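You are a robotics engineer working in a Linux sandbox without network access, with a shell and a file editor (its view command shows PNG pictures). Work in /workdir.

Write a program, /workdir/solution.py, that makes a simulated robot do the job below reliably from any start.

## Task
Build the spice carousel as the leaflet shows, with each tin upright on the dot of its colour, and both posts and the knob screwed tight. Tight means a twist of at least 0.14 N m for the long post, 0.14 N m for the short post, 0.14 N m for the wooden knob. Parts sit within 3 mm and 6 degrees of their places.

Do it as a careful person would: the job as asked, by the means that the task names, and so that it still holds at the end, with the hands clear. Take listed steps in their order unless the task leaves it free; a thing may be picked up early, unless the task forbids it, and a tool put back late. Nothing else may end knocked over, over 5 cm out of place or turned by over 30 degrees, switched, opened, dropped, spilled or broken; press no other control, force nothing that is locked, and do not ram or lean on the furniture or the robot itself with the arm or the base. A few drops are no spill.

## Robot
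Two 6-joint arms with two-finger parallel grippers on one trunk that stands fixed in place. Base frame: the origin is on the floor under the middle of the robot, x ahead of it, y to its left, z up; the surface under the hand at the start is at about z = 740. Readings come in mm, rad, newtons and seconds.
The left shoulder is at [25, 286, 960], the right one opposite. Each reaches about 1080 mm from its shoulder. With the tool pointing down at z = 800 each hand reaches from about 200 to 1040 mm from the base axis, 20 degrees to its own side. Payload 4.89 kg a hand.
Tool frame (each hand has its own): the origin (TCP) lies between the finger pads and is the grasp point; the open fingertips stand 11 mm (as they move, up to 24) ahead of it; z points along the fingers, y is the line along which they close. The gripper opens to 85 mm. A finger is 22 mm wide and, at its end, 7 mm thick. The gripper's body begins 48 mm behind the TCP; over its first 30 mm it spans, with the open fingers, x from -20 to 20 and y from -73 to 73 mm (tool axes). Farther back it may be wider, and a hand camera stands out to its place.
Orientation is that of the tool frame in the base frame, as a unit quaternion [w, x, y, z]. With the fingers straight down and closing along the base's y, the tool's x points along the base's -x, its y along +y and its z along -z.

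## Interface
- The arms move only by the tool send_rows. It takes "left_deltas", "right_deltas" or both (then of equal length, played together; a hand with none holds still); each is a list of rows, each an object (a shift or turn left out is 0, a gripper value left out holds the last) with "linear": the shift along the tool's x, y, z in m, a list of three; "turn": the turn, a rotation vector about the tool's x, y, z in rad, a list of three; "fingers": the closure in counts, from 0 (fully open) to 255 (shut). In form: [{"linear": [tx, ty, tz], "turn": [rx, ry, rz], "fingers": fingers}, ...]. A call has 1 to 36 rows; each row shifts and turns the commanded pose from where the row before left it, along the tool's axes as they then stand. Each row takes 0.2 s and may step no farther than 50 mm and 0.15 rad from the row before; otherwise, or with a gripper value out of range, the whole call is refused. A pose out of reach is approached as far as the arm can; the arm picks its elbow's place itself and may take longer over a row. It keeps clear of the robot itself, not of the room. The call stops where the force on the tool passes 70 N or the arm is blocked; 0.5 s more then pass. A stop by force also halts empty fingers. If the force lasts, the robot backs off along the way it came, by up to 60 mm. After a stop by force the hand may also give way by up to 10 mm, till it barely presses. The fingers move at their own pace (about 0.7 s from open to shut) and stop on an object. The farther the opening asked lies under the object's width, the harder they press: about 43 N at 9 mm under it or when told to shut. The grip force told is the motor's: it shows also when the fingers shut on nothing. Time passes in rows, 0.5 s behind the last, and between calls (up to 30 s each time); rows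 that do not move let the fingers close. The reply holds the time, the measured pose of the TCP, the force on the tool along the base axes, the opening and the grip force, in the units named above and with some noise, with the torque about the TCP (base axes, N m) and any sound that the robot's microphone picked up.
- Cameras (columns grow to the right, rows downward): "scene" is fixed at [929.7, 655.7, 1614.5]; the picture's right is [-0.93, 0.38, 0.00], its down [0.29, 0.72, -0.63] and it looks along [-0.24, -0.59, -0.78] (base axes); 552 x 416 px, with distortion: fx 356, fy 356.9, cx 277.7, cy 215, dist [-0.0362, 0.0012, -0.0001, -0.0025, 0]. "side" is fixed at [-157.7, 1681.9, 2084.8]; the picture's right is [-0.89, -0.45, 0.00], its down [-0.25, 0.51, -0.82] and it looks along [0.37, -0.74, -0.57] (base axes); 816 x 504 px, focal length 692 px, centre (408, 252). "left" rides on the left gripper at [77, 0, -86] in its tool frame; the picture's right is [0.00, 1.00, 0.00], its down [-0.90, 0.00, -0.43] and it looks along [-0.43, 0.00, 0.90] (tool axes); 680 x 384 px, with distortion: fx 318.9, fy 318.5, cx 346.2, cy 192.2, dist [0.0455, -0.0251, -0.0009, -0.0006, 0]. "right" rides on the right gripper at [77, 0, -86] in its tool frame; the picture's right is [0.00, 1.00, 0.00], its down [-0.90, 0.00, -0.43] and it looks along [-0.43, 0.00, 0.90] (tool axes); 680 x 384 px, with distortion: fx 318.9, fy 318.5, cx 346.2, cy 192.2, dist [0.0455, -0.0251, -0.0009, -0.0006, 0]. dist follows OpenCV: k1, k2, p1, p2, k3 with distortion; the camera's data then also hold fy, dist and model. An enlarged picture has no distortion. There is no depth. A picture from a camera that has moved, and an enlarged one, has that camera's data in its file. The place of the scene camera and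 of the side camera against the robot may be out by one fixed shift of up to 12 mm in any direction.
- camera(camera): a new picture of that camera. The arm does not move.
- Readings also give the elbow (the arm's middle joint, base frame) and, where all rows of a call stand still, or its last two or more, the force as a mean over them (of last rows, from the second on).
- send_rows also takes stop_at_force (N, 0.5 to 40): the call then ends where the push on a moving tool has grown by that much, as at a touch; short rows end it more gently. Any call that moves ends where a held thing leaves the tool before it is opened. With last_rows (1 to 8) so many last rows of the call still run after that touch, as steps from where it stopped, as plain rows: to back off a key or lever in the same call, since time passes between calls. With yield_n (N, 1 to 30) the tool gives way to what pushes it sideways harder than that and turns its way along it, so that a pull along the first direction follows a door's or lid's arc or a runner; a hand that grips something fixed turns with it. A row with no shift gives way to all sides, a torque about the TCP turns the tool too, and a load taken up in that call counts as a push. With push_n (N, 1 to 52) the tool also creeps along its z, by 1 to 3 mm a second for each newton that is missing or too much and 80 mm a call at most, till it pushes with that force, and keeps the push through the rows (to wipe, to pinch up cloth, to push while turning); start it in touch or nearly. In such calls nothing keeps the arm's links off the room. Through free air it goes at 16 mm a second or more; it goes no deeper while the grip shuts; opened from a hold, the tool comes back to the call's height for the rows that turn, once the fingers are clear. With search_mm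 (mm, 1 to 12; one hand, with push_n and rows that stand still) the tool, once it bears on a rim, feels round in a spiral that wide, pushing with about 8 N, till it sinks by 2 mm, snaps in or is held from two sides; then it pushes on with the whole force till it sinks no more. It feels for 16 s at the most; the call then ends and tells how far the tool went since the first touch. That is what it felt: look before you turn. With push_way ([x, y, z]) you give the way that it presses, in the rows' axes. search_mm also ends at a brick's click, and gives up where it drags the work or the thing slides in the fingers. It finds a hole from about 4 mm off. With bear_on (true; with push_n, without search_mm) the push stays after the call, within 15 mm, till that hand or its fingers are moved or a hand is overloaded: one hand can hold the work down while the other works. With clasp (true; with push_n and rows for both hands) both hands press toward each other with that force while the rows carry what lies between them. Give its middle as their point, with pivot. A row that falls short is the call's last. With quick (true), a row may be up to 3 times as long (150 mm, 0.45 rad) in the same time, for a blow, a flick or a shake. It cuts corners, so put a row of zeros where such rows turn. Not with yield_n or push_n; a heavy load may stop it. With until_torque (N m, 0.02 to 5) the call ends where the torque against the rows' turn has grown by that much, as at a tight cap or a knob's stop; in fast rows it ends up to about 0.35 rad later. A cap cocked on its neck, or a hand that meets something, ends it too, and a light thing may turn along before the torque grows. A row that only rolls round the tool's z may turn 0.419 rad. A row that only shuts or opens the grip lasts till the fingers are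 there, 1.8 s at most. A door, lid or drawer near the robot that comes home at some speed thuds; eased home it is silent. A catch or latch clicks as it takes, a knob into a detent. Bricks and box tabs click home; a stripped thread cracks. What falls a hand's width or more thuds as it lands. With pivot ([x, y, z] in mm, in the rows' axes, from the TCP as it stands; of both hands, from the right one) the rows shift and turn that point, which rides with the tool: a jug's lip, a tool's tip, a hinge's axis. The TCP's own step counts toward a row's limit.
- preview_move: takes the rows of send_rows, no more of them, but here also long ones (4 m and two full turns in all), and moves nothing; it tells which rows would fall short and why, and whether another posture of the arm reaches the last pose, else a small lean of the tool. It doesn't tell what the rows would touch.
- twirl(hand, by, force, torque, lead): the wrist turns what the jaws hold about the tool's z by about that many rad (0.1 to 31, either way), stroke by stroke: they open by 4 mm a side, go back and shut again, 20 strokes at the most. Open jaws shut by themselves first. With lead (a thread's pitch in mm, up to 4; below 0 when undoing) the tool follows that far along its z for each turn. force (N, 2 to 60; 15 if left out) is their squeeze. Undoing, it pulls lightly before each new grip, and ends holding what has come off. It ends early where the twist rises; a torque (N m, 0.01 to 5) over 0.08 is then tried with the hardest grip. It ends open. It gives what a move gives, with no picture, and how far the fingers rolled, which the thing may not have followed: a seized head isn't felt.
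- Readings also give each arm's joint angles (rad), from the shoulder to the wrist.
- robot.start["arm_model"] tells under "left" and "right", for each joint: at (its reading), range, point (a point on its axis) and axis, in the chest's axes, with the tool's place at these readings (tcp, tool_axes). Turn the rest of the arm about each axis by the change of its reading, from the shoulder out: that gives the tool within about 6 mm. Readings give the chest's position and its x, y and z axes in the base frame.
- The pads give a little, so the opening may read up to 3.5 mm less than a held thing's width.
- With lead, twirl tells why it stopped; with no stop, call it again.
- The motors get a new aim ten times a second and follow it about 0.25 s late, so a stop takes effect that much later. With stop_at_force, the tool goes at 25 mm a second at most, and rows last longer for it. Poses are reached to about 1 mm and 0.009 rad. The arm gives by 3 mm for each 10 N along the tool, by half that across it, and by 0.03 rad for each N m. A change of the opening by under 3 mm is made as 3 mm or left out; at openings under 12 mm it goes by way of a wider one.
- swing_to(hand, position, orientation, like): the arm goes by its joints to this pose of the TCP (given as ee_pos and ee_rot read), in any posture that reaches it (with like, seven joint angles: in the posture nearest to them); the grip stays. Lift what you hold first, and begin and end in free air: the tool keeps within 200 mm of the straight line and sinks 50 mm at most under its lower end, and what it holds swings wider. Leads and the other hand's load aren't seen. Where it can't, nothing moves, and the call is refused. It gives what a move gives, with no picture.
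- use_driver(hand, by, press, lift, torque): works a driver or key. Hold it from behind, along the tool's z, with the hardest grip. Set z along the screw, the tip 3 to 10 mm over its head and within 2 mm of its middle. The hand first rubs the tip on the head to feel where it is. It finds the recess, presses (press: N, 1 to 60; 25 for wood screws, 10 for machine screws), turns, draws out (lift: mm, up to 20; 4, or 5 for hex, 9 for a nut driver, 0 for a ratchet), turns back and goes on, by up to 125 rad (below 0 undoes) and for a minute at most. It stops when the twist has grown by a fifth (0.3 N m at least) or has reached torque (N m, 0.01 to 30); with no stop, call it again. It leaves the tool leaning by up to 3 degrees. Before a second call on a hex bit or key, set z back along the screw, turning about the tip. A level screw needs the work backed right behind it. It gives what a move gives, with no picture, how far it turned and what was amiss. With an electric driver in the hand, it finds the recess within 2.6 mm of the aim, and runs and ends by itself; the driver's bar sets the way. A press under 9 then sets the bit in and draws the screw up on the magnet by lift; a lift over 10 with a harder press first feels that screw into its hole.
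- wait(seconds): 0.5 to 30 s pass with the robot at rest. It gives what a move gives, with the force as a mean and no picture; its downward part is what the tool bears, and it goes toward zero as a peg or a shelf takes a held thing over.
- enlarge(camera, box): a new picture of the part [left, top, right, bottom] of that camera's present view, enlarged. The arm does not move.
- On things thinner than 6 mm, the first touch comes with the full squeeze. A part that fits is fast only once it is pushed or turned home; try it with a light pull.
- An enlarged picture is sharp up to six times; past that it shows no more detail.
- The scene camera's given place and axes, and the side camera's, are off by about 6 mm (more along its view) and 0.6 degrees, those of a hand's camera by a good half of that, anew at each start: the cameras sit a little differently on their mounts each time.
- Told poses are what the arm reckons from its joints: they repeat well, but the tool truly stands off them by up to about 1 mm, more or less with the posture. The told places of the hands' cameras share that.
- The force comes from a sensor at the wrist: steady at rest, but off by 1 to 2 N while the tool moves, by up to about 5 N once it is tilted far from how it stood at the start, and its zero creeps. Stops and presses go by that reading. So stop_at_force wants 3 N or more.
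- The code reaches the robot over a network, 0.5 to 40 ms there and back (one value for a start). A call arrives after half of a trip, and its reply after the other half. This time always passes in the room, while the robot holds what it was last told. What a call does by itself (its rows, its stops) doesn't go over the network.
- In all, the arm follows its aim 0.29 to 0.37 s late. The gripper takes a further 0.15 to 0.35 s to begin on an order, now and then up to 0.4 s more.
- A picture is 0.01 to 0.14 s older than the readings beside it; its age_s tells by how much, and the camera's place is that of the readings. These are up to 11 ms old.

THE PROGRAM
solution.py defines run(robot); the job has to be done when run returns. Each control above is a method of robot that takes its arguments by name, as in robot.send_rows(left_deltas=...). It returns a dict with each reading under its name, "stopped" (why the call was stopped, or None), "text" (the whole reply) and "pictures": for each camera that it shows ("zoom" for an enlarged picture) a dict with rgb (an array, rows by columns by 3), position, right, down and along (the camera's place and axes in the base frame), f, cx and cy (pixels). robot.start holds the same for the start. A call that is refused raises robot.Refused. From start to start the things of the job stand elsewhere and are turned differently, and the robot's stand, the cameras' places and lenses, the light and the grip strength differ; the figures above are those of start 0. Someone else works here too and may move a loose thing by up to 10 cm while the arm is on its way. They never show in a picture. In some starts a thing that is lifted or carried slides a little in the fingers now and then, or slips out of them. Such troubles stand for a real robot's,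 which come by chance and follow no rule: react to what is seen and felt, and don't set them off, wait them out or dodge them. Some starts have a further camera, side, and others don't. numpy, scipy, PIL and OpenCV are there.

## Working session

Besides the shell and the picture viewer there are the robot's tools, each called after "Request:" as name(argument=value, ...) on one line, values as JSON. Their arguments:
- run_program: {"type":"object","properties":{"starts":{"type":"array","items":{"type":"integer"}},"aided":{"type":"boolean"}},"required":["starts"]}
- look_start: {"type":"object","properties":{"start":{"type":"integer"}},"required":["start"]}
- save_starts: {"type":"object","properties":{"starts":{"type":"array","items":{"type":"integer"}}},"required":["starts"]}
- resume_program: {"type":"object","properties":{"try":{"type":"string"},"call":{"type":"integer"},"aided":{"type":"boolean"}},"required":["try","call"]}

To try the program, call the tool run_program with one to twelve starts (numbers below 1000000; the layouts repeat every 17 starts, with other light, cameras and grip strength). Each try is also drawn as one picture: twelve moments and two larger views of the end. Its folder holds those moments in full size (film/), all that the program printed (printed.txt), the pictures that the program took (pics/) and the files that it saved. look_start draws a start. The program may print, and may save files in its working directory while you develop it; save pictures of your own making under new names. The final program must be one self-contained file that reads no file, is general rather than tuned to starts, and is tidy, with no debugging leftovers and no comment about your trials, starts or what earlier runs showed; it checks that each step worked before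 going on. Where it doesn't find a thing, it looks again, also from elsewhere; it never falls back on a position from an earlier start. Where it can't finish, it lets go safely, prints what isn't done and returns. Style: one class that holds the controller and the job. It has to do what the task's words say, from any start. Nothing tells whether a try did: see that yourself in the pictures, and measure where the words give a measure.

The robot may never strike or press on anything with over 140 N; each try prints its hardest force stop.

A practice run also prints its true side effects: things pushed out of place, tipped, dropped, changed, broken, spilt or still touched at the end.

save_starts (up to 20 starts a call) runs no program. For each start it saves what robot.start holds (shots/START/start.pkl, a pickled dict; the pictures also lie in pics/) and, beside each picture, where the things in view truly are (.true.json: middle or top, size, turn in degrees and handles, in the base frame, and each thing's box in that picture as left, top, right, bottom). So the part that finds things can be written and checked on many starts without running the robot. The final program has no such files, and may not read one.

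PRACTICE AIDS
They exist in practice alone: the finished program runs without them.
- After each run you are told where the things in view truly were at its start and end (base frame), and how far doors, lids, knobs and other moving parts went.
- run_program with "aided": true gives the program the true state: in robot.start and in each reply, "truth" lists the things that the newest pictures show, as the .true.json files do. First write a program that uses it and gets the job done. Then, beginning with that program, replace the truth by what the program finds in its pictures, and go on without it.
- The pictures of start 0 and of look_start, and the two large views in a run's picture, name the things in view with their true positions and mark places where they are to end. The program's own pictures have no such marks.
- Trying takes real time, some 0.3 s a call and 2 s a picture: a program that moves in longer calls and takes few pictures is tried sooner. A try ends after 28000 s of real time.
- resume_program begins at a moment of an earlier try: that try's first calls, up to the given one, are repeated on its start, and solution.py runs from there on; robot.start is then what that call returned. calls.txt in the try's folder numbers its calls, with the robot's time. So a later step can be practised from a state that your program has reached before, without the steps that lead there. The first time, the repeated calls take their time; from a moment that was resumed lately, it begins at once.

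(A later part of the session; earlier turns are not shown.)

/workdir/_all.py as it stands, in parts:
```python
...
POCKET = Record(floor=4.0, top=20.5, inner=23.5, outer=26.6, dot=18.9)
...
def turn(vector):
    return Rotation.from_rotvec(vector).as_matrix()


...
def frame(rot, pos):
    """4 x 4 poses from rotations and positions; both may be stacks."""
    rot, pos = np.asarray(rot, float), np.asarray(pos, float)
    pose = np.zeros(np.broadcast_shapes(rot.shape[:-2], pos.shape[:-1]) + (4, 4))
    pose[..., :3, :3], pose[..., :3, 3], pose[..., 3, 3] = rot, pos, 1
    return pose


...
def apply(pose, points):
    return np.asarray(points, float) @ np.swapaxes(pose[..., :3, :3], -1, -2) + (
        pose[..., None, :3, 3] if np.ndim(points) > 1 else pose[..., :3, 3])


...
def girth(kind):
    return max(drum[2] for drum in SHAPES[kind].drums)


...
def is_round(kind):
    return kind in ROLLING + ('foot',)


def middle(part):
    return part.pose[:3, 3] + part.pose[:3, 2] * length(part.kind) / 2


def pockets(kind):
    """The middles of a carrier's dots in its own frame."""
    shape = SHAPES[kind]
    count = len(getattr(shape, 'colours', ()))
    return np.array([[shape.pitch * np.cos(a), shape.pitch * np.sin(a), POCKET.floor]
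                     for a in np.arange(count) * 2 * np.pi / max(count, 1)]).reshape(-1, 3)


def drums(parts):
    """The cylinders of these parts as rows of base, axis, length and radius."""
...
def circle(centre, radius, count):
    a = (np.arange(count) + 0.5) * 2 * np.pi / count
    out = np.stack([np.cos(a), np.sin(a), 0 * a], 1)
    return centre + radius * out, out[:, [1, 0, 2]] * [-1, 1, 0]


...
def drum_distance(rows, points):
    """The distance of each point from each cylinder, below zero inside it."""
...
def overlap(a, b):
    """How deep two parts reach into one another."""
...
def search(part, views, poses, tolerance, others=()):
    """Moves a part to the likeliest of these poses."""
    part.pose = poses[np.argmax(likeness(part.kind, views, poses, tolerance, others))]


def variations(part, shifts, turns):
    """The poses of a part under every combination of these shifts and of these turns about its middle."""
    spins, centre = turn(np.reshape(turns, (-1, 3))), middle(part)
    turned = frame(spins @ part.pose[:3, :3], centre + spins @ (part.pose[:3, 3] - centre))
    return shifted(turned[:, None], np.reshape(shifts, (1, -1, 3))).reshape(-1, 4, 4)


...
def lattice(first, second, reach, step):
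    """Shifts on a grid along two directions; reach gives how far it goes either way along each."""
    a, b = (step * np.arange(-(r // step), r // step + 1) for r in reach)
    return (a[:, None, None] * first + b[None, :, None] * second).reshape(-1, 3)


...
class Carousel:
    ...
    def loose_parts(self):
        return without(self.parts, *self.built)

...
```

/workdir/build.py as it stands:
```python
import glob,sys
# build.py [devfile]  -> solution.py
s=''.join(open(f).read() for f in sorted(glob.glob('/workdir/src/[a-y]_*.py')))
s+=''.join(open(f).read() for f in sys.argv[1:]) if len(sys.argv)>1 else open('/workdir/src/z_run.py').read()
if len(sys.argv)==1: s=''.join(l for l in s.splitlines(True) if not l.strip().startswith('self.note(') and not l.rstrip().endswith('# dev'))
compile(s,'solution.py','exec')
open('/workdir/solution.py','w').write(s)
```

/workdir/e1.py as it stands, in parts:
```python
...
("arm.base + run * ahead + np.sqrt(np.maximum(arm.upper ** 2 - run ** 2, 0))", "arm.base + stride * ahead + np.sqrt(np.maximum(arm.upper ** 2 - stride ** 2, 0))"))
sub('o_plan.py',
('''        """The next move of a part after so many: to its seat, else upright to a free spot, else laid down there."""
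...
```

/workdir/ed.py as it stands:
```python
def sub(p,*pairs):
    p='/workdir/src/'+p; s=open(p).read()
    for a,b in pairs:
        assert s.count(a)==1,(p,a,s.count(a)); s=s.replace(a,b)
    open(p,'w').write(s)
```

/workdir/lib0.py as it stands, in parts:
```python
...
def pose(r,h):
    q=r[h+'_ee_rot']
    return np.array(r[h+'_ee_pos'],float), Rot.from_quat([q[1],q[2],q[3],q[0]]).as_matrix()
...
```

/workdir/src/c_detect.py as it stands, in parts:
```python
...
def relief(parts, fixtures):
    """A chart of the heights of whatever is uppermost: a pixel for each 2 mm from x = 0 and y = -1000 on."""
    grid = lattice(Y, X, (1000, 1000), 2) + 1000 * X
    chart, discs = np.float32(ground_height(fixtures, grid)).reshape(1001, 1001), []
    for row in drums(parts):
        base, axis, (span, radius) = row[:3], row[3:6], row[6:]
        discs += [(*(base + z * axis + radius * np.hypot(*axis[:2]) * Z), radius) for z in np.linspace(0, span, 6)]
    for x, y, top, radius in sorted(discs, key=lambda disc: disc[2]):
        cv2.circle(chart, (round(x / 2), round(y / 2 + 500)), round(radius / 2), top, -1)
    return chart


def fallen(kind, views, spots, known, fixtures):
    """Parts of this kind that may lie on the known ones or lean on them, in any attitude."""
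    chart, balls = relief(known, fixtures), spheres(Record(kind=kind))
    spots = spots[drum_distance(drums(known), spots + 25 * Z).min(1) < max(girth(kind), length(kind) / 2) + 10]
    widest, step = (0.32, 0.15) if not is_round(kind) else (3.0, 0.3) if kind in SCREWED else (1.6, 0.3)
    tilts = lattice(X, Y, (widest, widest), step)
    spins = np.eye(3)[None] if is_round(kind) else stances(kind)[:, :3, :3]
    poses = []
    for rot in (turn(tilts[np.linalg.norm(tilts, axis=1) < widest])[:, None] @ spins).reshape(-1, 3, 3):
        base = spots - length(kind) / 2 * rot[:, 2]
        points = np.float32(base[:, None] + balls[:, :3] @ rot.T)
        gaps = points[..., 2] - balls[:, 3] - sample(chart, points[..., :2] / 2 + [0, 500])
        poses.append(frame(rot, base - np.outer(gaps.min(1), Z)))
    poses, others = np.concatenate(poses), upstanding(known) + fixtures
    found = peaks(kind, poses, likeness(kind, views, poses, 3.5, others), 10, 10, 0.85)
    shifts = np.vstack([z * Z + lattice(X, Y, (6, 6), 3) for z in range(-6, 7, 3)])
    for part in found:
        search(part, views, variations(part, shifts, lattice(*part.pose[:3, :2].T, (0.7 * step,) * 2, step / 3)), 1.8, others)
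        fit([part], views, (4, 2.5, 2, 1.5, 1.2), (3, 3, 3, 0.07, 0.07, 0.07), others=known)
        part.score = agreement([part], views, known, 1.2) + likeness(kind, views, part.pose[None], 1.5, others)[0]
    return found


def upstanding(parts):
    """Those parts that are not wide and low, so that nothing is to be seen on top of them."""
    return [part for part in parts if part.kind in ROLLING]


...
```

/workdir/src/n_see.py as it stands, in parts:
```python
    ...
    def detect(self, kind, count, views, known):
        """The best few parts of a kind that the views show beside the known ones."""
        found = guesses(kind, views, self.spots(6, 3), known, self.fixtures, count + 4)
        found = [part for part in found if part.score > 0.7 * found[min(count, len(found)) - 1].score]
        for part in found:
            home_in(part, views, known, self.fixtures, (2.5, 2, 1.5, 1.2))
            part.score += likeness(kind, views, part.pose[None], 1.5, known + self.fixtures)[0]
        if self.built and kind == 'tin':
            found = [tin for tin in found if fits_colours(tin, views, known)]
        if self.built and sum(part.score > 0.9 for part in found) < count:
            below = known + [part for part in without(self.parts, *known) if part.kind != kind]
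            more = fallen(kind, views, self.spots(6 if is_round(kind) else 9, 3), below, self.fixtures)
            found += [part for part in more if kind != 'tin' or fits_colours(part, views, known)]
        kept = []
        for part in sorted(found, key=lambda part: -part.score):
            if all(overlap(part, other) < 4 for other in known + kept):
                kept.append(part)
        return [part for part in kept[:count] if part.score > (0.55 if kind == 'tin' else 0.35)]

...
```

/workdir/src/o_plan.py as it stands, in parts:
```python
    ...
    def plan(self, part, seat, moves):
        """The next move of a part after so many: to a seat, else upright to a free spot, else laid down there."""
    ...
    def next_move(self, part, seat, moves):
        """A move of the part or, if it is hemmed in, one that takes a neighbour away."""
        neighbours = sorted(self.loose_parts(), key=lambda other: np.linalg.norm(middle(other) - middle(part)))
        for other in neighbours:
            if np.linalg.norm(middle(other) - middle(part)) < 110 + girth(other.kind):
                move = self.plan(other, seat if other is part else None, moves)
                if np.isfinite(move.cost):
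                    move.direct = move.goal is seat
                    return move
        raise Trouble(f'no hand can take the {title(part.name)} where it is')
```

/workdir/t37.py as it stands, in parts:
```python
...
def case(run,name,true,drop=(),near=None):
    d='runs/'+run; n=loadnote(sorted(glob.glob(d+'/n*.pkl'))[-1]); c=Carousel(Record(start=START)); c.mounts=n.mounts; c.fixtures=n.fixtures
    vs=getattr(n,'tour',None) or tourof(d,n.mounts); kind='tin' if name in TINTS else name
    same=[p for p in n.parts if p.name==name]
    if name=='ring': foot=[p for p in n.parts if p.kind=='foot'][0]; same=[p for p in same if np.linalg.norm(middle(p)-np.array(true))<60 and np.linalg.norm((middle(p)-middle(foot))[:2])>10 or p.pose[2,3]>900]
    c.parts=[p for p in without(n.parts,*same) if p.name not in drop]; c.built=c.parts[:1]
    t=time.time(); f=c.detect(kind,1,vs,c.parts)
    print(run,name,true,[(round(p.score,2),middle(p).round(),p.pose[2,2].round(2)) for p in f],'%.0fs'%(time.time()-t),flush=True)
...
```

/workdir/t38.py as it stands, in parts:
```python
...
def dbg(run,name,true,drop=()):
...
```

```bash
cd /workdir && grep -n -A28 "def fallen_tin" src_bak8/c_detect.py; diff src_bak8/n_see.py src/n_see.py | head -70; cat src/d_arm.py src/m_move.py src/z_run.py
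```

```text
158:def fallen_tin(colour, views, known, foot):
159-    """A list with the tin of this colour if it lies on the known parts round the foot, or leans on them."""
160-    spots = np.vstack([foot.pose[:3, 3] + z * Z + lattice(X, Y, (170, 170), 6) for z in range(22, 270, 6)])
161-    rows = drums(known)
162-    gaps = np.concatenate([drum_distance(rows, some).min(1) for some in np.array_split(spots, 40)])
163-    spots, votes, count = spots[(gaps > 12) & (gaps < 36)], 0, 2
164-    for view in views:
165-        alike = cv2.blur(np.float32(colour_gap(view.rgb / view.white, colour) < 0.5), (15, 15))
166-        seen = in_sight(view, spots, ())
167-        votes, count = votes + seen * sample(alike, project(view, spots)[0]), count + seen
168-    spots = spots[np.argsort(-votes / count)[:1500]]
169-    turns = lattice(X, Y, (1.5, 1.5), 0.3)
170-    tin = Record(kind='tin', pose=frame(np.eye(3), -length('tin') / 2 * Z))
171-    poses = variations(tin, spots, turns[np.linalg.norm(turns, axis=1) < 1.6])
172-    others = [part for part in known if part.kind not in ('foot', 'large carrier', 'small carrier')]
173-    tries = peaks('tin', poses, likeness('tin', views, poses, 3.5, others), 12, 10, 0.85)
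174-    shifts = np.vstack([z * Z + lattice(X, Y, (6, 6), 3) for z in range(-6, 7, 3)])
175-    for tin in tries:
176-        tin.name, tin.seen_by = colour, None
177-        search(tin, views, variations(tin, shifts, lattice(*tin.pose[:3, :2].T, (0.21, 0.21), 0.1)), 1.8, others)
178-        fit([tin], views, (2.5, 2, 1.5, 1.2), (3, 3, 3, 0.07, 0.07, 0.07), others=known)
179-        tin.score = agreement([tin], views, known, 1.2) * (colour_gap(tin_shade(tin, views, known), colour) < 0.4)
180-    return [tin for tin in sorted(tries, key=lambda tin: -tin.score)[:1] if tin.score > 0.4]
181-
182-
183-def tin_names(tins, views, known):
184-    """The colours of some tins, out of those that the known parts leave over."""
185-    colours = [colour for colour in TINTS if all(part.name != colour for part in known)]
186-    shades = [tin_shade(tin, views, known + tins) for tin in tins]
114a115,120
>         if self.built and kind == 'tin':
>             found = [tin for tin in found if fits_colours(tin, views, known)]
>         if self.built and sum(part.score > 0.9 for part in found) < count:
>             below = known + [part for part in without(self.parts, *known) if part.kind != kind]
>             more = fallen(kind, views, self.spots(6 if is_round(kind) else 9, 3), below, self.fixtures)
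>             found += [part for part in more if kind != 'tin' or fits_colours(part, views, known)]
141c147
<                     match_dots(part, [], views)
---
>                     match_dots(part, [], views, [])
145,148d150
<             for colour in TINTS:
<                 if all(part.name != colour for part in known):
<                     known += fallen_tin(colour, views, known, self.built[0])
<                     self.note('found', found=[part for part in known if part.name == colour])
152,153c154
<             if abs(part.pose[2, 2]) > 0.998:
<                 part.pose = levelled(part)
---
>             part.pose = tidied(part)
162c163
<         """Finds the carousel as far as it is built; a tin that has been knocked off its dot is to be fitted again."""
---
>         """Finds the carousel as far as it is built, and which tins of its top tier are still in place."""
169,175c170,190
<         top = self.group(mates[-1])
<         self.note('seated', scores=[round(agreement([tin], views, self.parts, 1.2), 2) for tin in top])
<         if agreement(top, views, self.parts, 1.2) > 0.35:
<             for tin in reversed(top[1:]):
<                 if agreement([tin], views, self.parts, 1.2) < 0.3:
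<                     self.built = without(self.built, tin)
<                     self.todo.insert(0, tin.step)
---
>         self.find_strays(mates[-1], views)
> 
>     def reopen(self, part):
>         """Counts a fitted part as loose again, and its step as still to be done."""
>         self.built = without(self.built, part)
>         self.todo = sorted({*self.todo, part.step}, key=STEPS.index)
> 
>     def find_strays(self, carrier, views):
>         """The tins that have left their dots on a carrier."""
>         group = self.group(carrier)
>         self.note('seated', scores=[(tin.name[:3], round(agreement([tin], views, self.parts, 1.2), 2), self.shown(tin, views)) for tin in group])
>         strays = [tin for tin in group[1:] if agreement([tin], views, self.parts, 1.2) < 0.25]
>         if agreement(without(group, *strays), views, self.parts, 1.2) < 0.35:
>             return []
>         for tin in strays:
>             self.reopen(tin)
>         return strays
> 
>     def shown(self, part, views):
>         """How many of a part's edge points the views should show."""
>         return sum(len(edges_of(part, view, self.parts).points) for view in views)
238,239c253
<         if abs(part.pose[2, 2]) > 0.999:
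<             part.pose = levelled(part)
---
>         part.pose = tidied(part)
242,244c256,257
<                 if sum(len(edges_of(other, view, self.parts).points) for view in whole) > 80:
<                     if agreement([other], whole, self.parts, 2.5) < 0.25:
<                         raise Trouble(f'the {title(other.name)} has been moved', other)
---
>                 if self.shown(other, whole) > 80 and agreement([other], whole, self.parts, 2.5) < 0.25:
>                     raise Trouble(f'the {title(other.name)} has been moved', other)
269c282,283
<         count, loose = len(pockets(mate.kind)), self.loose_parts() if reach < 20 else []
---


# The arms, the hands and their room

def arm_geometry(model, chest):
    """Link lengths and offsets of an arm from its joint axes."""
    point, across, along = np.array(model['point']), np.array(model['axis'][1]), np.array(model['tool_axes'])[2]
    hand = (np.array(model['tcp']) - point[5]) @ along
    wrist = np.array(model['tcp']) - hand * along
    upper, fore, knuckle = (np.linalg.norm(np.cross(link, across))
                            for link in (point[3] - point[1], point[4] - point[3], wrist - point[4]))
    return Record(base=point[0] + chest, hand=hand, side=(wrist - point[0]) @ across,
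                  upper=upper, fore=fore, knuckle=knuckle)


def wrist_axes(arm, position, along):
    """The wrist's middle, the common axis of the arm's bending joints and the axis of the last but one joint."""
    wrist = position - arm.hand * along
    offset = wrist - arm.base
    radius = np.maximum(np.hypot(offset[..., 0], offset[..., 1]), abs(arm.side) + 1)
    heading = np.arctan2(offset[..., 1], offset[..., 0]) - np.arcsin(arm.side / radius)
    across = np.stack([-np.sin(heading), np.cos(heading), 0 * heading], -1)
    return wrist, across, unit(np.cross(along, across))


def posture(arm, tools):
    """For tool poses: the reach left, the margin (about in mm) to any limit, the wrist's roll, points on the links."""
    x, along = tools[..., :3, 0], tools[..., :3, 2]
    wrist, across, outward = wrist_axes(arm, tools[..., :3, 3], along)
    knuckle = wrist - arm.knuckle * outward
    tip = knuckle - arm.side * across
    span = np.linalg.norm(tip - arm.base, axis=-1, keepdims=True)
    stride = (arm.upper ** 2 - arm.fore ** 2 + span ** 2) / (2 * span)
    ahead = (tip - arm.base) / span
    elbow = arm.base + stride * ahead + np.sqrt(np.maximum(arm.upper ** 2 - stride ** 2, 0)) * np.cross(ahead, across)
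    roll = np.arctan2(np.sum(np.cross(x, outward) * along, -1), -np.sum(outward * x, -1))
    joints = np.stack([wrist, knuckle, tip]) - arm.base
    trunk = joints[..., 0] - 70 - np.clip(-20 - joints[..., 2], 0, 60) * 3
    other_arm = np.linalg.norm(joints[..., :2] - [40, -1.7 * arm.base[1]], axis=-1) - 265
    limits = [arm.upper + arm.fore - 10 - span[..., 0], np.sum(joints[2] * np.cross(across, Z), -1) - 140,
              100 * (ROLL_LIMIT - np.abs(roll)), 300 * (0.9 - np.abs(np.sum(along * across, -1))), *trunk, *other_arm]
    links = [wrist, knuckle, tip] + [tip + share * (elbow - tip) for share in (0.18, 0.36, 0.54, 0.75, 1.0)]
    return Record(reach=limits[0], spare=np.min(limits, 0), roll=roll, links=np.stack(links, -2))


def tool_pose(arm, position, along, roll):
    """Tool poses from their positions, their pointing directions and the wrist's roll."""
    outward = wrist_axes(arm, position, along)[2]
    roll = np.asarray(roll)[..., None]
    x = -outward * np.cos(roll) - np.cross(along, outward) * np.sin(roll)
    return frame(np.stack([x, np.cross(along, x), along + 0 * x], -1), position)


def leg(arm, start, end, step):
    """Poses from start to end in a straight line that begins and ends gently and keeps the wrist within its range."""
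    rolls = posture(arm, np.array([start, end])).roll
    bend = rotvec(swing(start[:3, 2], end[:3, 2]))
    shift = end[:3, 3] - start[:3, 3]
    size = max(np.linalg.norm(shift) / step, (abs(rolls[1] - rolls[0]) + np.linalg.norm(bend)) / 0.11)
    for _ in range(6):
        ramp = np.arange(int(size) + 3) + 1
        pace = np.minimum(np.minimum(ramp, ramp[::-1]), 3) if size > 1.5 else np.ones(int(size) + 1)
        share = np.append(0, np.cumsum(pace) / pace.sum())
        poses = tool_pose(arm, start[:3, 3] + share[:, None] * shift,
                          turn(share[:, None] * bend) @ start[:3, 2], rolls[0] + share * (rolls[1] - rolls[0]))
        sharpest = np.linalg.norm(rotvec(np.swapaxes(poses[:-1, :3, :3], 1, 2) @ poses[1:, :3, :3]), axis=1).max()
        if sharpest < 0.135:
            break
        size = (size + 1) * min(sharpest / 0.12, 1.5)
    return poses[1:]


def hand_spheres(width, tip):
    """Spheres (rows of middle and radius) in the tool frame that trace the fingers, the gripper and its camera."""
    rows = []
    for side in (-1, 1):
        for back, thick in ((0, 7), (4, 9.5), (9, 11.5), (16, 12.5), (26, 13), (37, 14)):
            rows += [(x, side * (width / 2 + y), tip - back, 0)
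                     for x in np.linspace(-11, 11, 5 if back < 10 else 3) for y in (0, thick)]
        outer = 60 + width * 0.15
        for y, z in ((width / 2 + 9, tip - 48), (width / 2 + 23, tip - 56), ((width / 2 + 13 + outer) / 2, tip - 74),
                     (outer - 9, -78), (width / 4 + 12, -52), (36, -85)):
            rows += [(x, side * y, z, 10) for x in (-8, 8)]
    rows += [(x, y, -58, 10) for x in (-9, 9) for y in (-12, 0, 12)] + [(0, 0, -85, 24)]
    rows += [(20 * np.cos(a), 20 * np.sin(a), -120, 20) for a in np.arange(8) * np.pi / 4]
    rows += [(0, 0, z, 42) for z in (-150, -190)]
    rows += [(-46, y, z, 14) for y in (-9, 9) for z in (-102, -124)]
    rows += [(85, y, -105, 22) for y in (-8, 8)] + [(55, 0, -125, 12)]
    return np.array(rows, float)


def box_distance(points, low, high):
    out = np.maximum(low - points, points - high)
    return np.linalg.norm(np.maximum(out, 0), axis=-1) + np.minimum(out.max(-1), 0)


def ground_distance(fixtures, level, points):
    """The distance of points from the table and the boards."""
    distance = points[..., 2] - level
    for board in fixtures:
        if 'board' in board.kind:
            half = np.array([*SHAPES[board.kind].size, 2 * BOARD_HEIGHT]) / 2
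            distance = np.minimum(distance, box_distance(apply(np.linalg.inv(board.pose), points), -half, half))
    return distance


def thing_distance(fixtures, rows, points):
    """The distance of points from cylinders, from the pegs, from the leaflet and from the wall behind it."""
    distance = np.full(points.shape[:-1], 80.0)
    for fixture in fixtures:
        if fixture.kind == 'tin board':
            rows = np.vstack([rows] + [[*at, *Z, 13, 3.5] for at in apply(fixture.pose, PEGS)])
        if fixture.kind == 'leaflet':
            local, (slope, wide) = apply(np.linalg.inv(fixture.pose), points), SHAPES['leaflet'].size
            top = slope * LEAFLET_SLOPE
            outside = [local @ np.cross(LEAFLET_SLOPE, Y), np.abs(local[..., 1]) - wide / 2, local[..., 2] - top[2]]
            distance = np.minimum(distance, np.minimum(np.max(outside, 0), top[0] + WALL_GAP - local[..., 0]) - 2)
    flat = points.reshape(-1, 3)
    reach = rows[:, 6:7] + rows[:, 7:] + 80
    rows = rows[np.all((rows[:, :3] > flat.min(0) - reach) & (rows[:, :3] < flat.max(0) + reach), axis=1)]
    if len(rows):
        distance = np.minimum(distance, drum_distance(rows, points).min(-1))
    return distance


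@lru_cache(None)
def grips(kind):
    """The ways of holding a part, as tool poses in its frame, the best first: across its axis, or by its two ends."""
    hold, options = HOLDS[kind], []
    leans = (0, 15, 30, 45, 60, 72, 90, 120, 135) if kind in ROLLING else (0, 15)
    for lean, (i, height), (j, bite) in product(leans, enumerate(hold.heights), enumerate(hold.bites)):
        for sign in (1, -1) if lean else (1,):
            rot = turn(np.radians(sign * lean) * Y) @ DOWN
            if lean > 30 or i == 0:
                pose = frame(rot, height * Z + (bite - fingertip(hold.width)) * rot[:, 2])
                cost = min(lean, 45) / 30 + 0.4 * abs(i - (lean > 30)) + 0.5 * j
                options.append(Record(pose=pose, width=hold.width, lean=lean, cost=cost))
    if kind in ROLLING and length(kind) < 75:
        for side, bite in product((1, -1), (7, 4)):
            rot = np.column_stack([side * Y, side * Z, X])
            pose = frame(rot, length(kind) / 2 * Z + (bite - fingertip(length(kind))) * X)
            options.append(Record(pose=pose, width=length(kind), lean=90, cost=5 - bite / 4))
    return sorted(options, key=lambda grip: grip.cost)


def lying(kind, yaw):
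    """The pose of a part that lies with its middle over the origin and its top toward an azimuth."""
    rot = turn(yaw * Z) @ turn((np.pi / 2 - (0.4 if kind == 'knob' else 0)) * Y)
    return frame(rot, -length(kind) / 2 * rot[:, 2])


class Carousel:
    """The controller and the job."""

    def __init__(self, robot):
        self.robot, self.now = robot, dict(robot.start)
        chest = np.array(self.now['chest position'])
        self.arms = {hand: arm_geometry(self.now['arm_model'][hand], chest) for hand in HANDS}
        self.mounts = {hand: np.zeros(6) for hand in HANDS}
        self.offsets = {hand: np.eye(4) for hand in HANDS}
        self.lenses = {hand: make_view(self.now['pictures'][hand], self.tool(hand), 85, self.mounts[hand])
                       for hand in HANDS}
        self.level = 740.0
        self.fixtures, self.parts, self.built, self.failures = [], [], [], []
        self.todo, self.unread = list(STEPS), set()
        self.tours = self.setbacks = 0
        self.load = None
        self.busy = None

    # Moving

    def call(self, control, **arguments):
        try:
            self.now.update(getattr(self.robot, control)(**arguments))
        except self.robot.Refused as refusal:
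            raise Trouble(f'the robot refused a call: {refusal}') from refusal
        return self.now

    def tool(self, hand):
        """The pose of the point between the fingers."""
        w, *xyz = self.now[hand + '_ee_rot']
        return frame(Rotation.from_quat([*xyz, w]).as_matrix(), self.now[hand + '_ee_pos']) @ self.offsets[hand]

    def width(self, hand):
        return self.now[hand + '_width']

    def rows(self, hand, poses):
        """The argument that takes a tool from where it is through these poses."""
        told = np.concatenate([[self.tool(hand)], poses]) @ np.linalg.inv(self.offsets[hand])
        return {hand + '_deltas': [{'linear': (step[:3, 3] / 1000).tolist(), 'turn': rotvec(step[:3, :3]).tolist()}
                                   for step in np.linalg.inv(told[:-1]) @ told[1:]]}

    def send(self, hand, poses, still=0, **options):
        """Plays tool poses as rows and tells why that was stopped, if it was."""
        poses = np.concatenate([poses, np.repeat(poses[-1:], still, axis=0)])
        for chunk in np.array_split(poses, (len(poses) - 1) // 36 + 1):
            if self.call('send_rows', **self.rows(hand, chunk), **options)['stopped']:
                return self.now['stopped']

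    def reaches(self, hand, poses):
        """Whether the robot itself holds a way to be in reach."""
        some = poses[::-(len(poses) // 36 + 1)][::-1]
        return 'fall short' not in self.call('preview_move', **self.rows(hand, some))['text']

    def mishaps(self, tools):
        """For each tool pose: how often something went wrong near it during this step."""
        between = np.linalg.inv(np.reshape(self.failures, (-1, 1, 4, 4))) @ tools
        alike = np.trace(between[..., :3, :3], axis1=2, axis2=3) > 2.95
        return np.sum(alike & (np.linalg.norm(between[..., :3, 3], axis=2) < 70), axis=0)

    def set_fingers(self, hand, width):
        counts = int(np.clip(round(255 * (1 - width / 85)), 0, 255))
        self.call('send_rows', **{hand + '_deltas': [{'fingers': counts}, {}, {}]})

    def settle(self, hand, goal):
        """Takes out what is left between the tool and its goal."""
        for _ in range(3):
            miss = np.linalg.inv(self.tool(hand)) @ goal
            if np.linalg.norm(miss[:3, 3]) < 0.25 and np.linalg.norm(rotvec(miss[:3, :3])) < 0.003:
                return
            self.send(hand, leg(self.arms[hand], self.tool(hand), goal, 10), still=2)

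    def clearance(self, hand, tools, balls, rows, spare=0):
        """For each tool pose: the room round the arm and round spheres on the tool; -inf if out of reach."""
        pose = posture(self.arms[hand], tools)
        room = np.full(len(tools), -np.inf)
        for chunk in np.array_split(np.flatnonzero(pose.spare > spare), len(tools) // 16 + 1):
            if len(chunk):
                points, links = apply(tools[chunk], balls[:, :3]), pose.links[chunk]
                near = np.minimum(thing_distance(self.fixtures, rows, points),
                                  ground_distance(self.fixtures, self.level, points) * 3) - balls[:, 3]
                far = np.minimum(thing_distance(self.fixtures, rows, links), links[..., 2] - self.level - BOARD_HEIGHT)
                room[chunk] = np.minimum(near.min(1), np.where(far < 80, far - 66, 80).min(1))
        return room

    def body(self, hand):
        """Spheres round the hand and what it holds."""
        balls = hand_spheres(self.width(hand), fingertip(self.width(hand)))
        if self.load:
            held = spheres(self.load.part)
            balls = np.vstack([balls, np.column_stack([apply(self.load.pose, held[:, :3]), held[:, 3]])])
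        return balls

    def obstacles(self, *skipped):
        return drums(without(self.parts, *skipped, self.load and self.load.part))

    def loose_parts(self):
        return without(self.parts, *self.built)

    def climb(self, hand, pose, height):
        """The corners of the way from a pose up to a height: straight up as far as the arm reaches, then inward."""
        arm = self.arms[hand]
        column = shifted(pose, np.outer(np.linspace(max(height - pose[2, 3], 0), 0, 30), Z))
        row = shifted(column[0], np.outer(np.arange(0, 300, 5), unit((arm.base - pose[:3, 3]) * [1, 1, 0])))
        in_reach = [np.append(posture(arm, poses[:-1]).reach > 0, True) for poses in (column, row)]
        return [pose, column[in_reach[0].argmax()], row[in_reach[1].argmax()]]

    def route(self, hand, goal):
        """The lowest clear way to a pose: up, across and down; a narrow one only if there is no wide one."""
        arm, start, balls, rows = self.arms[hand], self.tool(hand), self.body(hand), self.obstacles()
        pace, spare = 28 if self.load else 40, min(posture(arm, start).spare, 0) - 5
        first, last = np.minimum(self.clearance(hand, np.array([start, goal]), balls, rows, spare) - 1, 8)
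        far = np.linalg.norm((goal - start)[:2, 3]) > 70
        for caution, height in product((1, 0.5), np.arange(min(start[2, 3], goal[2, 3]), self.level + 520, 25)):
            corners = self.climb(hand, start, height) + self.climb(hand, goal, height)[::-1]
            legs = {i: leg(arm, corners[i], corners[i + 1], pace if i == 2 else 20) for i in (2, 0, 1, 3, 4)
                    if i == 2 or not np.allclose(corners[i], corners[i + 1])}
            if far and apply(legs[2], balls[:, :3])[..., 2].min() < self.level + 95:
                continue
            needs = np.array([first, first, 20 if far else min(first, last), last, last])
            needs = np.minimum(needs, caution * needs)
            if all(self.clearance(hand, legs[i], balls, rows, spare).min() > needs[i] for i in legs):
                way = np.concatenate([legs[i] for i in sorted(legs)])
                if self.reaches(hand, way):
                    return way
        self.failures.append(goal)
        raise Trouble(f'the {hand} hand has no clear way')

    def travel(self, hand, goal):
        """Brings a hand to a pose, after the other one has made room."""
        if self.busy not in (None, hand):
            self.park(self.busy)
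        self.busy = hand
        stopped = self.send(hand, self.route(hand, goal), still=2)
        if stopped or np.linalg.norm((self.tool(hand) - goal)[:3] * [100, 100, 100, 1]) > 8:
            self.failures.append(goal)
            raise Trouble(f'the {hand} hand did not arrive: {stopped}')

    def open_at(self, hand, pose):
        """Brings a hand to a pose in free air and opens it, so that its camera sees past the fingers."""
        self.travel(hand, pose)
        if self.width(hand) < 80 and not self.load:
            self.set_fingers(hand, 85)

    def roomy(self, hand, poses, room):
        """Which tool poses leave so much room round the hand, as it is and open."""
        balls = np.vstack([self.body(hand), hand_spheres(85, fingertip(85))])
        return (self.clearance(hand, poses, balls, self.obstacles()) > room) & (self.mishaps(poses) == 0)

    def park(self, hand):
        """Draws a hand back to its own side, from where its camera watches the carousel."""
        base = self.arms[hand].base
        pose = frame(DOWN, [base[0] + 340, base[1] * 1.3, self.level + 420])
        if self.built:
            foot = middle(self.built[0])
            ray = foot - pose[:3, 3] - 70 * Z
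            pose = self.eye_pose(hand, foot, bearing(ray), angle(ray, -Z), np.linalg.norm(ray))
        self.open_at(hand, pose)
        self.busy = None


def run(robot):
    Carousel(robot).build()
```

```bash
cd /workdir && export OMP_NUM_THREADS=1 OPENBLAS_NUM_THREADS=1 && cat > e5.py <<'EOF'
from ed import sub
sub('c_detect.py',
('''        discs += [(*(base + z * axis + radius * np.hypot(*axis[:2]) * Z), radius) for z in np.linspace(0, span, 6)]
    for x, y, top, radius in sorted(discs, key=lambda disc: disc[2]):
        cv2.circle(chart, (round(x / 2), round(y / 2 + 500)), round(radius / 2), top, -1)
''','''        discs += [(*(base + z * axis + radius * np.hypot(*axis[:2]) * Z), radius, 0) for z in np.linspace(0, span, 6)]
    for part in parts:
        discs += [(*(at + POCKET.top * Z), POCKET.inner, POCKET.top) for at in apply(part.pose, pockets(part.kind))]
    for x, y, top, radius, hollow in sorted(discs, key=lambda disc: disc[2]):
        cv2.circle(chart, (round(x / 2), round(y / 2 + 500)), round(radius / 2), top - hollow, -1)
'''),
('''        search(part, views, variations(part, shifts, lattice(*part.pose[:3, :2].T, (0.7 * step,) * 2, step / 3)), 1.8, others)
''','''        turns = lattice(*part.pose[:3, :2].T, (0.7 * step, 0.7 * step), step / 3)
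        search(part, views, variations(part, shifts, turns), 1.8, others)
'''),
('''def upstanding(parts):''','''def clashes(part, other):
    """Whether a part is taken to be where another one is; one that is plain to see may reach into a pocket."""
    sunk = part.score > 0.75 and other.kind != part.kind and not is_round(other.kind)
    return overlap(part, other) > (18 if sunk else 4)


def upstanding(parts):'''))
sub('n_see.py',("if all(overlap(part, other) < 4 for other in known + kept):","if not any(clashes(part, other) for other in known + kept):"))
sub('o_plan.py',('''        neighbours = sorted(self.loose_parts(), key=lambda other: np.linalg.norm(middle(other) - middle(part)))
        for other in neighbours:
            if np.linalg.norm(middle(other) - middle(part)) < 110 + girth(other.kind):
                move = self.plan(other, seat if other is part else None, moves)
                if np.isfinite(move.cost):
                    move.direct = move.goal is seat
                    return move
''','''        for others, reach in ((self.loose_parts(), 110), ([tin for tin in self.built if tin.kind == 'tin'], 70)):
            for other in sorted(others, key=lambda other: np.linalg.norm(middle(other) - middle(part))):
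                if np.linalg.norm(middle(other) - middle(part)) < reach + girth(other.kind):
                    move = self.plan(other, seat if other is part else None, moves)
                    if np.isfinite(move.cost):
                        move.direct = move.goal is seat
                        return move
'''))
EOF
python e5.py && python build.py && python lint.py; head -20 dev.py; python t37.py
```

```text
shadow .Carousel.tour aside
shadow .Carousel.find_lid aside
shadow .Carousel.plan aside
import json,cv2,numpy as np,glob,os
from PIL import Image
def load_src(files=None):
    g={}
    open('/workdir/_all.py','w').write(''.join(open(f).read() for f in sorted(glob.glob('/workdir/src/[a-y]_*.py'))))
    exec(compile(open('/workdir/_all.py').read(),'/workdir/_all.py','exec'),g)
    return g
G=load_src(); G['Carousel'].note=lambda *a,**k:None; globals().update({k:v for k,v in G.items() if not k.startswith('__')})
np.set_printoptions(precision=2,suppress=True,linewidth=160)
def loadview(f,mount=None,width=85.):
    f=f.replace('.png','')
    d=json.load(open(f+'.json')); d['rgb']=np.array(Image.open(f+'.png').convert('RGB'))
    if 'dist' in d:
        K=np.array([[d['f'],0,d['cx']-.5],[0,d['fy'],d['cy']-.5],[0,0,1]]); K2=K.copy(); K2[1,1]=d['f']
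        d['rgb']=cv2.undistort(d['rgb'],K,np.array(d['dist']),None,K2)
    Rc=np.column_stack([d['right'],d['down'],d['along']])
    s,c=0.431,0.9024
    M=np.column_stack([[0,1,0],[-c,0,-s],[-s,0,c]])
    Rt=Rc@M.T
    return make_view(d,frame(Rt,np.array(d['position'])-Rt@[77.5,0,-85.5]),width,np.zeros(6) if mount is None else mount)
035_start1 large carrier (735, 362, 778) [(np.float64(1.08), array([736., 362., 777.]), np.float64(0.99))] 33s
035_start3 large carrier (683, 381, 773) [(np.float64(1.03), array([684., 382., 771.]), np.float64(1.0))] 3s
035_start3 ring (642, 178, 764) [(np.float64(1.39), array([642., 178., 763.]), np.float64(1.0))] 16s
035_start5 ring (778, 88, 764) [(np.float64(1.29), array([776.,  88., 764.]), np.float64(1.0))] 22s
035_start6 ring (644, 200, 759) [(np.float64(1.06), array([577., 183., 756.]), np.float64(0.97))] 24s
035_start15 red (824, 250, 811) [] 27s
035_start12 small carrier (0, 0, 0) [(np.float64(1.19), array([583., 215., 784.]), np.float64(0.96))] 28s
026_start10 yellow (0, 0, 0) [(np.float64(1.1), array([643., -13., 779.]), np.float64(0.77))] 25s
026_start2 white (0, 0, 0) [] 28s
026_start3 purple (0, 0, 0) [(np.float64(1.1), array([718., 121., 778.]), np.float64(0.69))] 24s
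027_start11 red (0, 0, 0) [] 25s
027_start8 red (0, 0, 0) [] 22s
```

```bash
cd /workdir && export OMP_NUM_THREADS=1 OPENBLAS_NUM_THREADS=1 && sed -i '/^dbg(/d' t38.py && cat >> t38.py <<'EOF'
dbg('035_start6','ring',(644,200,759))
dbg('035_start15','red',(824,250,811))
EOF
python t38.py; ls runs/035_start6 | grep -v '^n[0-9]' ; tail -12 runs/035_start6/log.txt | cut -c1-200
```

```text
035_start6 ring (644, 200, 759) 18
  known [('foot', array([722.,  25., 774.])), ('large carrier', array([722.,  25., 783.])), ('long post', array([722.,  25., 865.])), ('white', array([710., 100., 808.])), ('purple', array([773.,  81., 808.])), ('small carrier', array([597., 231., 763.])), ('red', array([656.,  63., 808.]))]
   first 0.46 [771. 113. 763.] -0.42 ov [('large carrier', np.float64(4.1))] False
   first 0.37 [743. 110. 762.] -0.0 ov [('foot', np.float64(1.6)), ('large carrier', np.float64(7.0)), ('white', np.float64(3.6))] False
   first 0.36 [707. 446. 771.] -0.12 ov [] False
   first 0.36 [701. 447. 771.] -0.12 ov [] False
   more 1.06 [577. 183. 756.] 0.97 ov [('small carrier', np.float64(11.4))] False
   more 0.98 [547. 229. 756.] 0.97 ov [('small carrier', np.float64(11.8))] False
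   more 0.94 [638. 258. 760.] 0.99 ov [('small carrier', np.float64(13.7))] False
   more 0.9 [549. 230. 759.] 0.96 ov [('small carrier', np.float64(13.5))] False
035_start15 red (824, 250, 811) 18
  known [('foot', array([877., 222., 773.])), ('ring', array([877., 222., 763.])), ('large carrier', array([877., 223., 783.])), ('long post', array([877., 223., 865.])), ('white', array([855., 294., 809.])), ('purple', array([919., 285., 808.])), ('orange', array([952., 229., 808.])), ('blue', array([929., 167., 808.])), ('green', array([867., 149., 808.])), ('yellow', array([813., 186., 809.])), ('small carrier', array([748., 431., 763.])), ('teal', array([785.,  59., 783.]))]
   first 0.41 [935. 654. 770.] 0.05 ov [] False
   first 0.39 [876. 655. 769.] -0.03 ov [] False
   first 0.39 [914. 654. 770.] 0.06 ov [] False
   first 0.38 [873. 655. 769.] -0.03 ov [] False
   more 0.6 [819. 250. 815.] 0.75 ov [('large carrier', np.float64(11.7))] True
   more 0.58 [730. 358. 782.] 0.6 ov [('small carrier', np.float64(14.3))] False
   more 0.58 [788. 386. 784.] 0.77 ov [('small carrier', np.float64(14.0))] False
   more 0.53 [719. 376. 788.] 0.88 ov [('small carrier', np.float64(14.0))] False
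calls.txt
film
film.png
log.txt
pics
printed.txt
solution.py
state_1.pkl
state_10.pkl
state_2.pkl
state_3.pkl
state_4.pkl
state_5.pkl
state_6.pkl
state_7.pkl
state_8.pkl
state_9.pkl
[1034 1907s] trouble {'why': 'no hand can take the ring where it is'}
[1090 1985s] seated {'scores': [('lar', 0.45, 577), ('whi', 0.74, 440), ('pur', 0.62, 289), ('ora', 0.6, 350), ('blu', 0.63, 451), ('gre', 0.69, 562), ('yel', 0.73, 530), ('red', 0.66, 521)]}
[1090 1985s]  found ring 0.44 [770. 113. 762.] -0.42;
[1094 2014s] trouble {'why': 'no hand can take the ring where it is'}
[1150 2094s] seated {'scores': [('lar', 0.54, 563), ('whi', 0.75, 593), ('pur', 0.56, 422), ('ora', 0.55, 354), ('blu', 0.63, 341), ('gre', 0.66, 406), ('yel', 0.74, 515), ('red', 0.7, 531)]}
[1154 2118s] trouble {'why': 'the ring is not in sight'}
[1210 2193s] seated {'scores': [('lar', 0.5, 629), ('whi', 0.77, 488), ('pur', 0.63, 372), ('ora', 0.58, 256), ('blu', 0.59, 408), ('gre', 0.66, 493), ('yel', 0.76, 474), ('red', 0.71, 503)]}
[1214 2217s] trouble {'why': 'the ring is not in sight'}
[1270 2291s] seated {'scores': [('lar', 0.46, 590), ('whi', 0.74, 442), ('pur', 0.6, 294), ('ora', 0.61, 347), ('blu', 0.64, 455), ('gre', 0.68, 563), ('yel', 0.71, 527), ('red', 0.66, 515)]}
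[1270 2291s]  found ring 0.41 [769. 113. 761.] -0.42;
[1274 2318s] trouble {'why': 'no hand can take the ring where it is'}
[1278 2324s] done 11 2032.7005987167358 363.953484944
```

```bash
cd /workdir && export OMP_NUM_THREADS=1 OPENBLAS_NUM_THREADS=1 && cat t35.py | head -30; python t35.py 035_start6:610,190,759:110
```

```text
"""t35.py run:x,y,z[:half] ... -> crops of the last tour round a point"""
from dev import *
import sys
def lastviews(d,n=18,upto=1e9):
    fs=[f for f in sorted(glob.glob(d+'/pics/*_zoom.json'),key=lambda f:int(os.path.basename(f).split('_')[0])) if int(os.path.basename(f).split('_')[0])<=upto]
    return [f[:-5] for f in fs if json.load(open(f))['f']<400][-n:]
if __name__=='__main__':
    ims=[]
    for a in sys.argv[1:]:
        r,p,*h=a.split(':'); p=np.array(p.split(','),float); h=float(h[0]) if h else 90; c=[]
        for f in lastviews('runs/'+r,36):
            v=loadview(f); u,z=project(v,p); s=h*v.f/z
            if z>50 and np.all(u>s*.7) and np.all(u<v.size-s*.7) and in_sight(v,p[None],()).all(): c.append((z,v,u,s))
        c.sort(key=lambda t:t[0])
        for z,v,u,s in [c[i] for i in np.linspace(0,len(c)*.5,4).astype(int)]:
            M=np.array([[-200/s,0,200+u[0]*200/s],[0,-200/s,150+u[1]*200/s]])
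            im=cv2.warpAffine(v.rgb[...,::-1],M,(400,300),flags=cv2.INTER_CUBIC); cv2.putText(im,r[-8:],(4,16),0,.6,(0,255,255),2); ims.append(im)
    grid(ims,4)
```

```bash
cd /workdir && export OMP_NUM_THREADS=1 OPENBLAS_NUM_THREADS=1 && cat > e5.py <<'EOF'
from ed import sub
sub('c_detect.py',
('''        discs += [(*(base + z * axis + radius * np.hypot(*axis[:2]) * Z), radius, 0) for z in np.linspace(0, span, 6)]
    for part in parts:
        discs += [(*(at + POCKET.top * Z), POCKET.inner, POCKET.top) for at in apply(part.pose, pockets(part.kind))]
    for x, y, top, radius, hollow in sorted(discs, key=lambda disc: disc[2]):
        cv2.circle(chart, (round(x / 2), round(y / 2 + 500)), round(radius / 2), top - hollow, -1)
''','''        discs += [(*(base + z * axis + radius * np.hypot(*axis[:2]) * Z), radius) for z in np.linspace(0, span, 6)]
    for x, y, top, radius in sorted(discs, key=lambda disc: disc[2]):
        cv2.circle(chart, (round(x / 2), round(y / 2 + 500)), round(radius / 2), top, -1)
'''),
('''    poses = []
    for rot in (turn(tilts''','''    poses = [frame(np.eye(3), apply(part.pose, pockets(part.kind))) for part in known if kind == 'tin']
    for rot in (turn(tilts'''),
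('''"""Parts of this kind that may lie on the known ones or lean on them, in any attitude."""''',
 '''"""Parts of this kind that may lie on the known ones or lean on them, in any attitude, or stand in a pocket."""'''),
('''one that is plain to see may reach into a pocket."""
    sunk = part.score > 0.75 and other.kind != part.kind and not is_round(other.kind)''',
'''one that is plain to see may reach into a pocket."""
    sunk = part.score > 0.75 and part.kind not in ('ring', other.kind) and not is_round(other.kind)'''))
EOF
python e5.py && python build.py && python lint.py; python t37.py
cat > t39.py <<'EOF'
from t37 import *
# a tin standing in its own pocket but believed lost
case('035_start15','yellow',(813,186,809),('red',)); case('035_start6','red',(656,63,808)); case('035_start6','blue',(0,0,0))
EOF
python t39.py
```

```text
shadow .Carousel.tour aside
shadow .Carousel.find_lid aside
shadow .Carousel.plan aside
035_start1 large carrier (735, 362, 778) [(np.float64(1.08), array([736., 362., 777.]), np.float64(0.99))] 31s
035_start3 large carrier (683, 381, 773) [(np.float64(1.03), array([684., 382., 771.]), np.float64(1.0))] 3s
035_start3 ring (642, 178, 764) [(np.float64(1.39), array([642., 178., 763.]), np.float64(1.0))] 20s
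035_start5 ring (778, 88, 764) [(np.float64(1.29), array([776.,  88., 764.]), np.float64(1.0))] 21s
035_start6 ring (644, 200, 759) [(np.float64(0.36), array([707., 446., 771.]), np.float64(-0.12))] 21s
035_start15 red (824, 250, 811) [] 24s
035_start12 small carrier (0, 0, 0) [(np.float64(1.19), array([583., 215., 784.]), np.float64(0.96))] 27s
026_start10 yellow (0, 0, 0) [(np.float64(1.1), array([643., -13., 779.]), np.float64(0.77))] 22s
026_start2 white (0, 0, 0) [] 25s
026_start3 purple (0, 0, 0) [(np.float64(1.1), array([718., 121., 778.]), np.float64(0.69))] 23s
027_start11 red (0, 0, 0) [] 25s
027_start8 red (0, 0, 0) [] 22s
035_start15 yellow (813, 186, 809) [(np.float64(1.13), array([812., 186., 809.]), np.float64(1.0))] 24s
035_start6 red (656, 63, 808) [(np.float64(1.07), array([655.,  62., 809.]), np.float64(1.0))] 22s
035_start6 blue (0, 0, 0) [(np.float64(1.0), array([762., -37., 810.]), np.float64(1.0))] 22s
```

```bash
cd /workdir && export OMP_NUM_THREADS=1 OPENBLAS_NUM_THREADS=1 && sed -i "/^dbg('035_start6'/d" t38.py && python t38.py | tail -5; grep -n -A22 "^def fallen" src/c_detect.py; python t35.py 035_start15:824,250,811:80
```

```text
   first 0.38 [873. 655. 769.] -0.03 ov [] False
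   more 0.94 [865. 151. 810.] 1.0 ov [('large carrier', np.float64(8.5)), ('green', np.float64(14.3))] False
   more 0.93 [812. 186. 809.] 1.0 ov [('large carrier', np.float64(9.7)), ('yellow', np.float64(13.5))] False
   more 0.83 [927. 169. 810.] 1.0 ov [('large carrier', np.float64(8.8)), ('blue', np.float64(14.4))] False
   more 0.75 [919. 285. 809.] 1.0 ov [('large carrier', np.float64(9.8)), ('purple', np.float64(12.9))] False
103:def fallen(kind, views, spots, known, fixtures):
104-    """Parts of this kind that may lie on the known ones or lean on them, in any attitude, or stand in a pocket."""
105-    chart, balls = relief(known, fixtures), spheres(Record(kind=kind))
106-    spots = spots[drum_distance(drums(known), spots + 25 * Z).min(1) < max(girth(kind), length(kind) / 2) + 10]
107-    widest, step = (0.32, 0.15) if not is_round(kind) else (3.0, 0.3) if kind in SCREWED else (1.6, 0.3)
108-    tilts = lattice(X, Y, (widest, widest), step)
109-    spins = np.eye(3)[None] if is_round(kind) else stances(kind)[:, :3, :3]
110-    poses = [frame(np.eye(3), apply(part.pose, pockets(part.kind))) for part in known if kind == 'tin']
111-    for rot in (turn(tilts[np.linalg.norm(tilts, axis=1) < widest])[:, None] @ spins).reshape(-1, 3, 3):
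112-        base = spots - length(kind) / 2 * rot[:, 2]
113-        points = np.float32(base[:, None] + balls[:, :3] @ rot.T)
114-        gaps = points[..., 2] - balls[:, 3] - sample(chart, points[..., :2] / 2 + [0, 500])
115-        poses.append(frame(rot, base - np.outer(gaps.min(1), Z)))
116-    poses, others = np.concatenate(poses), upstanding(known) + fixtures
117-    found = peaks(kind, poses, likeness(kind, views, poses, 3.5, others), 10, 10, 0.85)
118-    shifts = np.vstack([z * Z + lattice(X, Y, (6, 6), 3) for z in range(-6, 7, 3)])
119-    for part in found:
120-        turns = lattice(*part.pose[:3, :2].T, (0.7 * step, 0.7 * step), step / 3)
121-        search(part, views, variations(part, shifts, turns), 1.8, others)
122-        fit([part], views, (4, 2.5, 2, 1.5, 1.2), (3, 3, 3, 0.07, 0.07, 0.07), others=known)
123-        part.score = agreement([part], views, known, 1.2) + likeness(kind, views, part.pose[None], 1.5, others)[0]
124-    return found
125-
```

View /workdir/m1.png

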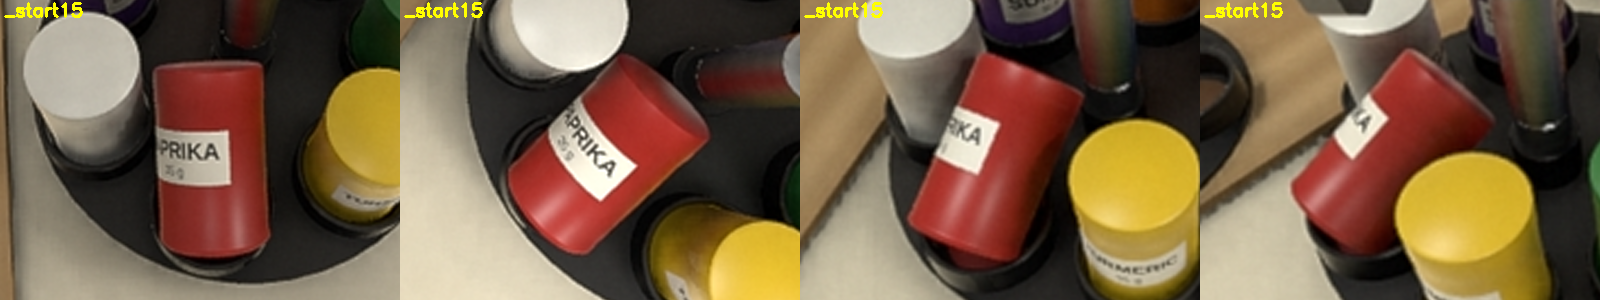

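```bash
cd /workdir && export OMP_NUM_THREADS=1 OPENBLAS_NUM_THREADS=1 && cat > e5.py <<'EOF'
from ed import sub
sub('c_detect.py',
('''    poses = [frame(np.eye(3), apply(part.pose, pockets(part.kind))) for part in known if kind == 'tin']
''','''    poses = [frame(np.eye(3), empty_pockets(known))] if kind == 'tin' else []
'''),
("others), 10, 10, 0.85)","others), 16, 10, 0.85)"),
('''def fallen(''','''def empty_pockets(parts):
    """The middles of those dots on these parts that nothing stands on."""
    dots = np.vstack([apply(part.pose, pockets(part.kind)) for part in parts])
    return dots[np.all(drum_distance(drums(parts), dots + 30 * Z) > 0, axis=1)]


def fallen('''))
EOF
python e5.py && python build.py && python lint.py; python t37.py; python t39.py
```

```text
shadow .Carousel.tour aside
shadow .Carousel.find_lid aside
shadow .Carousel.plan aside
035_start1 large carrier (735, 362, 778) [(np.float64(1.08), array([736., 362., 777.]), np.float64(0.99))] 39s
035_start3 large carrier (683, 381, 773) [(np.float64(1.03), array([684., 382., 771.]), np.float64(1.0))] 3s
035_start3 ring (642, 178, 764) [(np.float64(1.39), array([642., 178., 763.]), np.float64(1.0))] 22s
035_start5 ring (778, 88, 764) [(np.float64(1.29), array([776.,  88., 764.]), np.float64(1.0))] 22s
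035_start6 ring (644, 200, 759) [(np.float64(0.43), array([638., 169., 791.]), np.float64(-0.11))] 26s
035_start15 red (824, 250, 811) [(np.float64(0.84), array([821., 249., 813.]), np.float64(0.56))] 28s
035_start12 small carrier (0, 0, 0) [(np.float64(1.19), array([583., 215., 784.]), np.float64(0.96))] 32s
026_start10 yellow (0, 0, 0) [(np.float64(1.1), array([643., -13., 779.]), np.float64(0.77))] 26s
026_start2 white (0, 0, 0) [] 31s
026_start3 purple (0, 0, 0) [(np.float64(1.1), array([718., 121., 778.]), np.float64(0.69))] 27s
027_start11 red (0, 0, 0) [] 28s
027_start8 red (0, 0, 0) [] 25s
035_start15 yellow (813, 186, 809) [(np.float64(1.13), array([812., 186., 809.]), np.float64(1.0))] 27s
035_start6 red (656, 63, 808) [(np.float64(1.07), array([655.,  62., 809.]), np.float64(1.0))] 25s
035_start6 blue (0, 0, 0) [(np.float64(1.0), array([762., -37., 810.]), np.float64(1.0))] 27s
```

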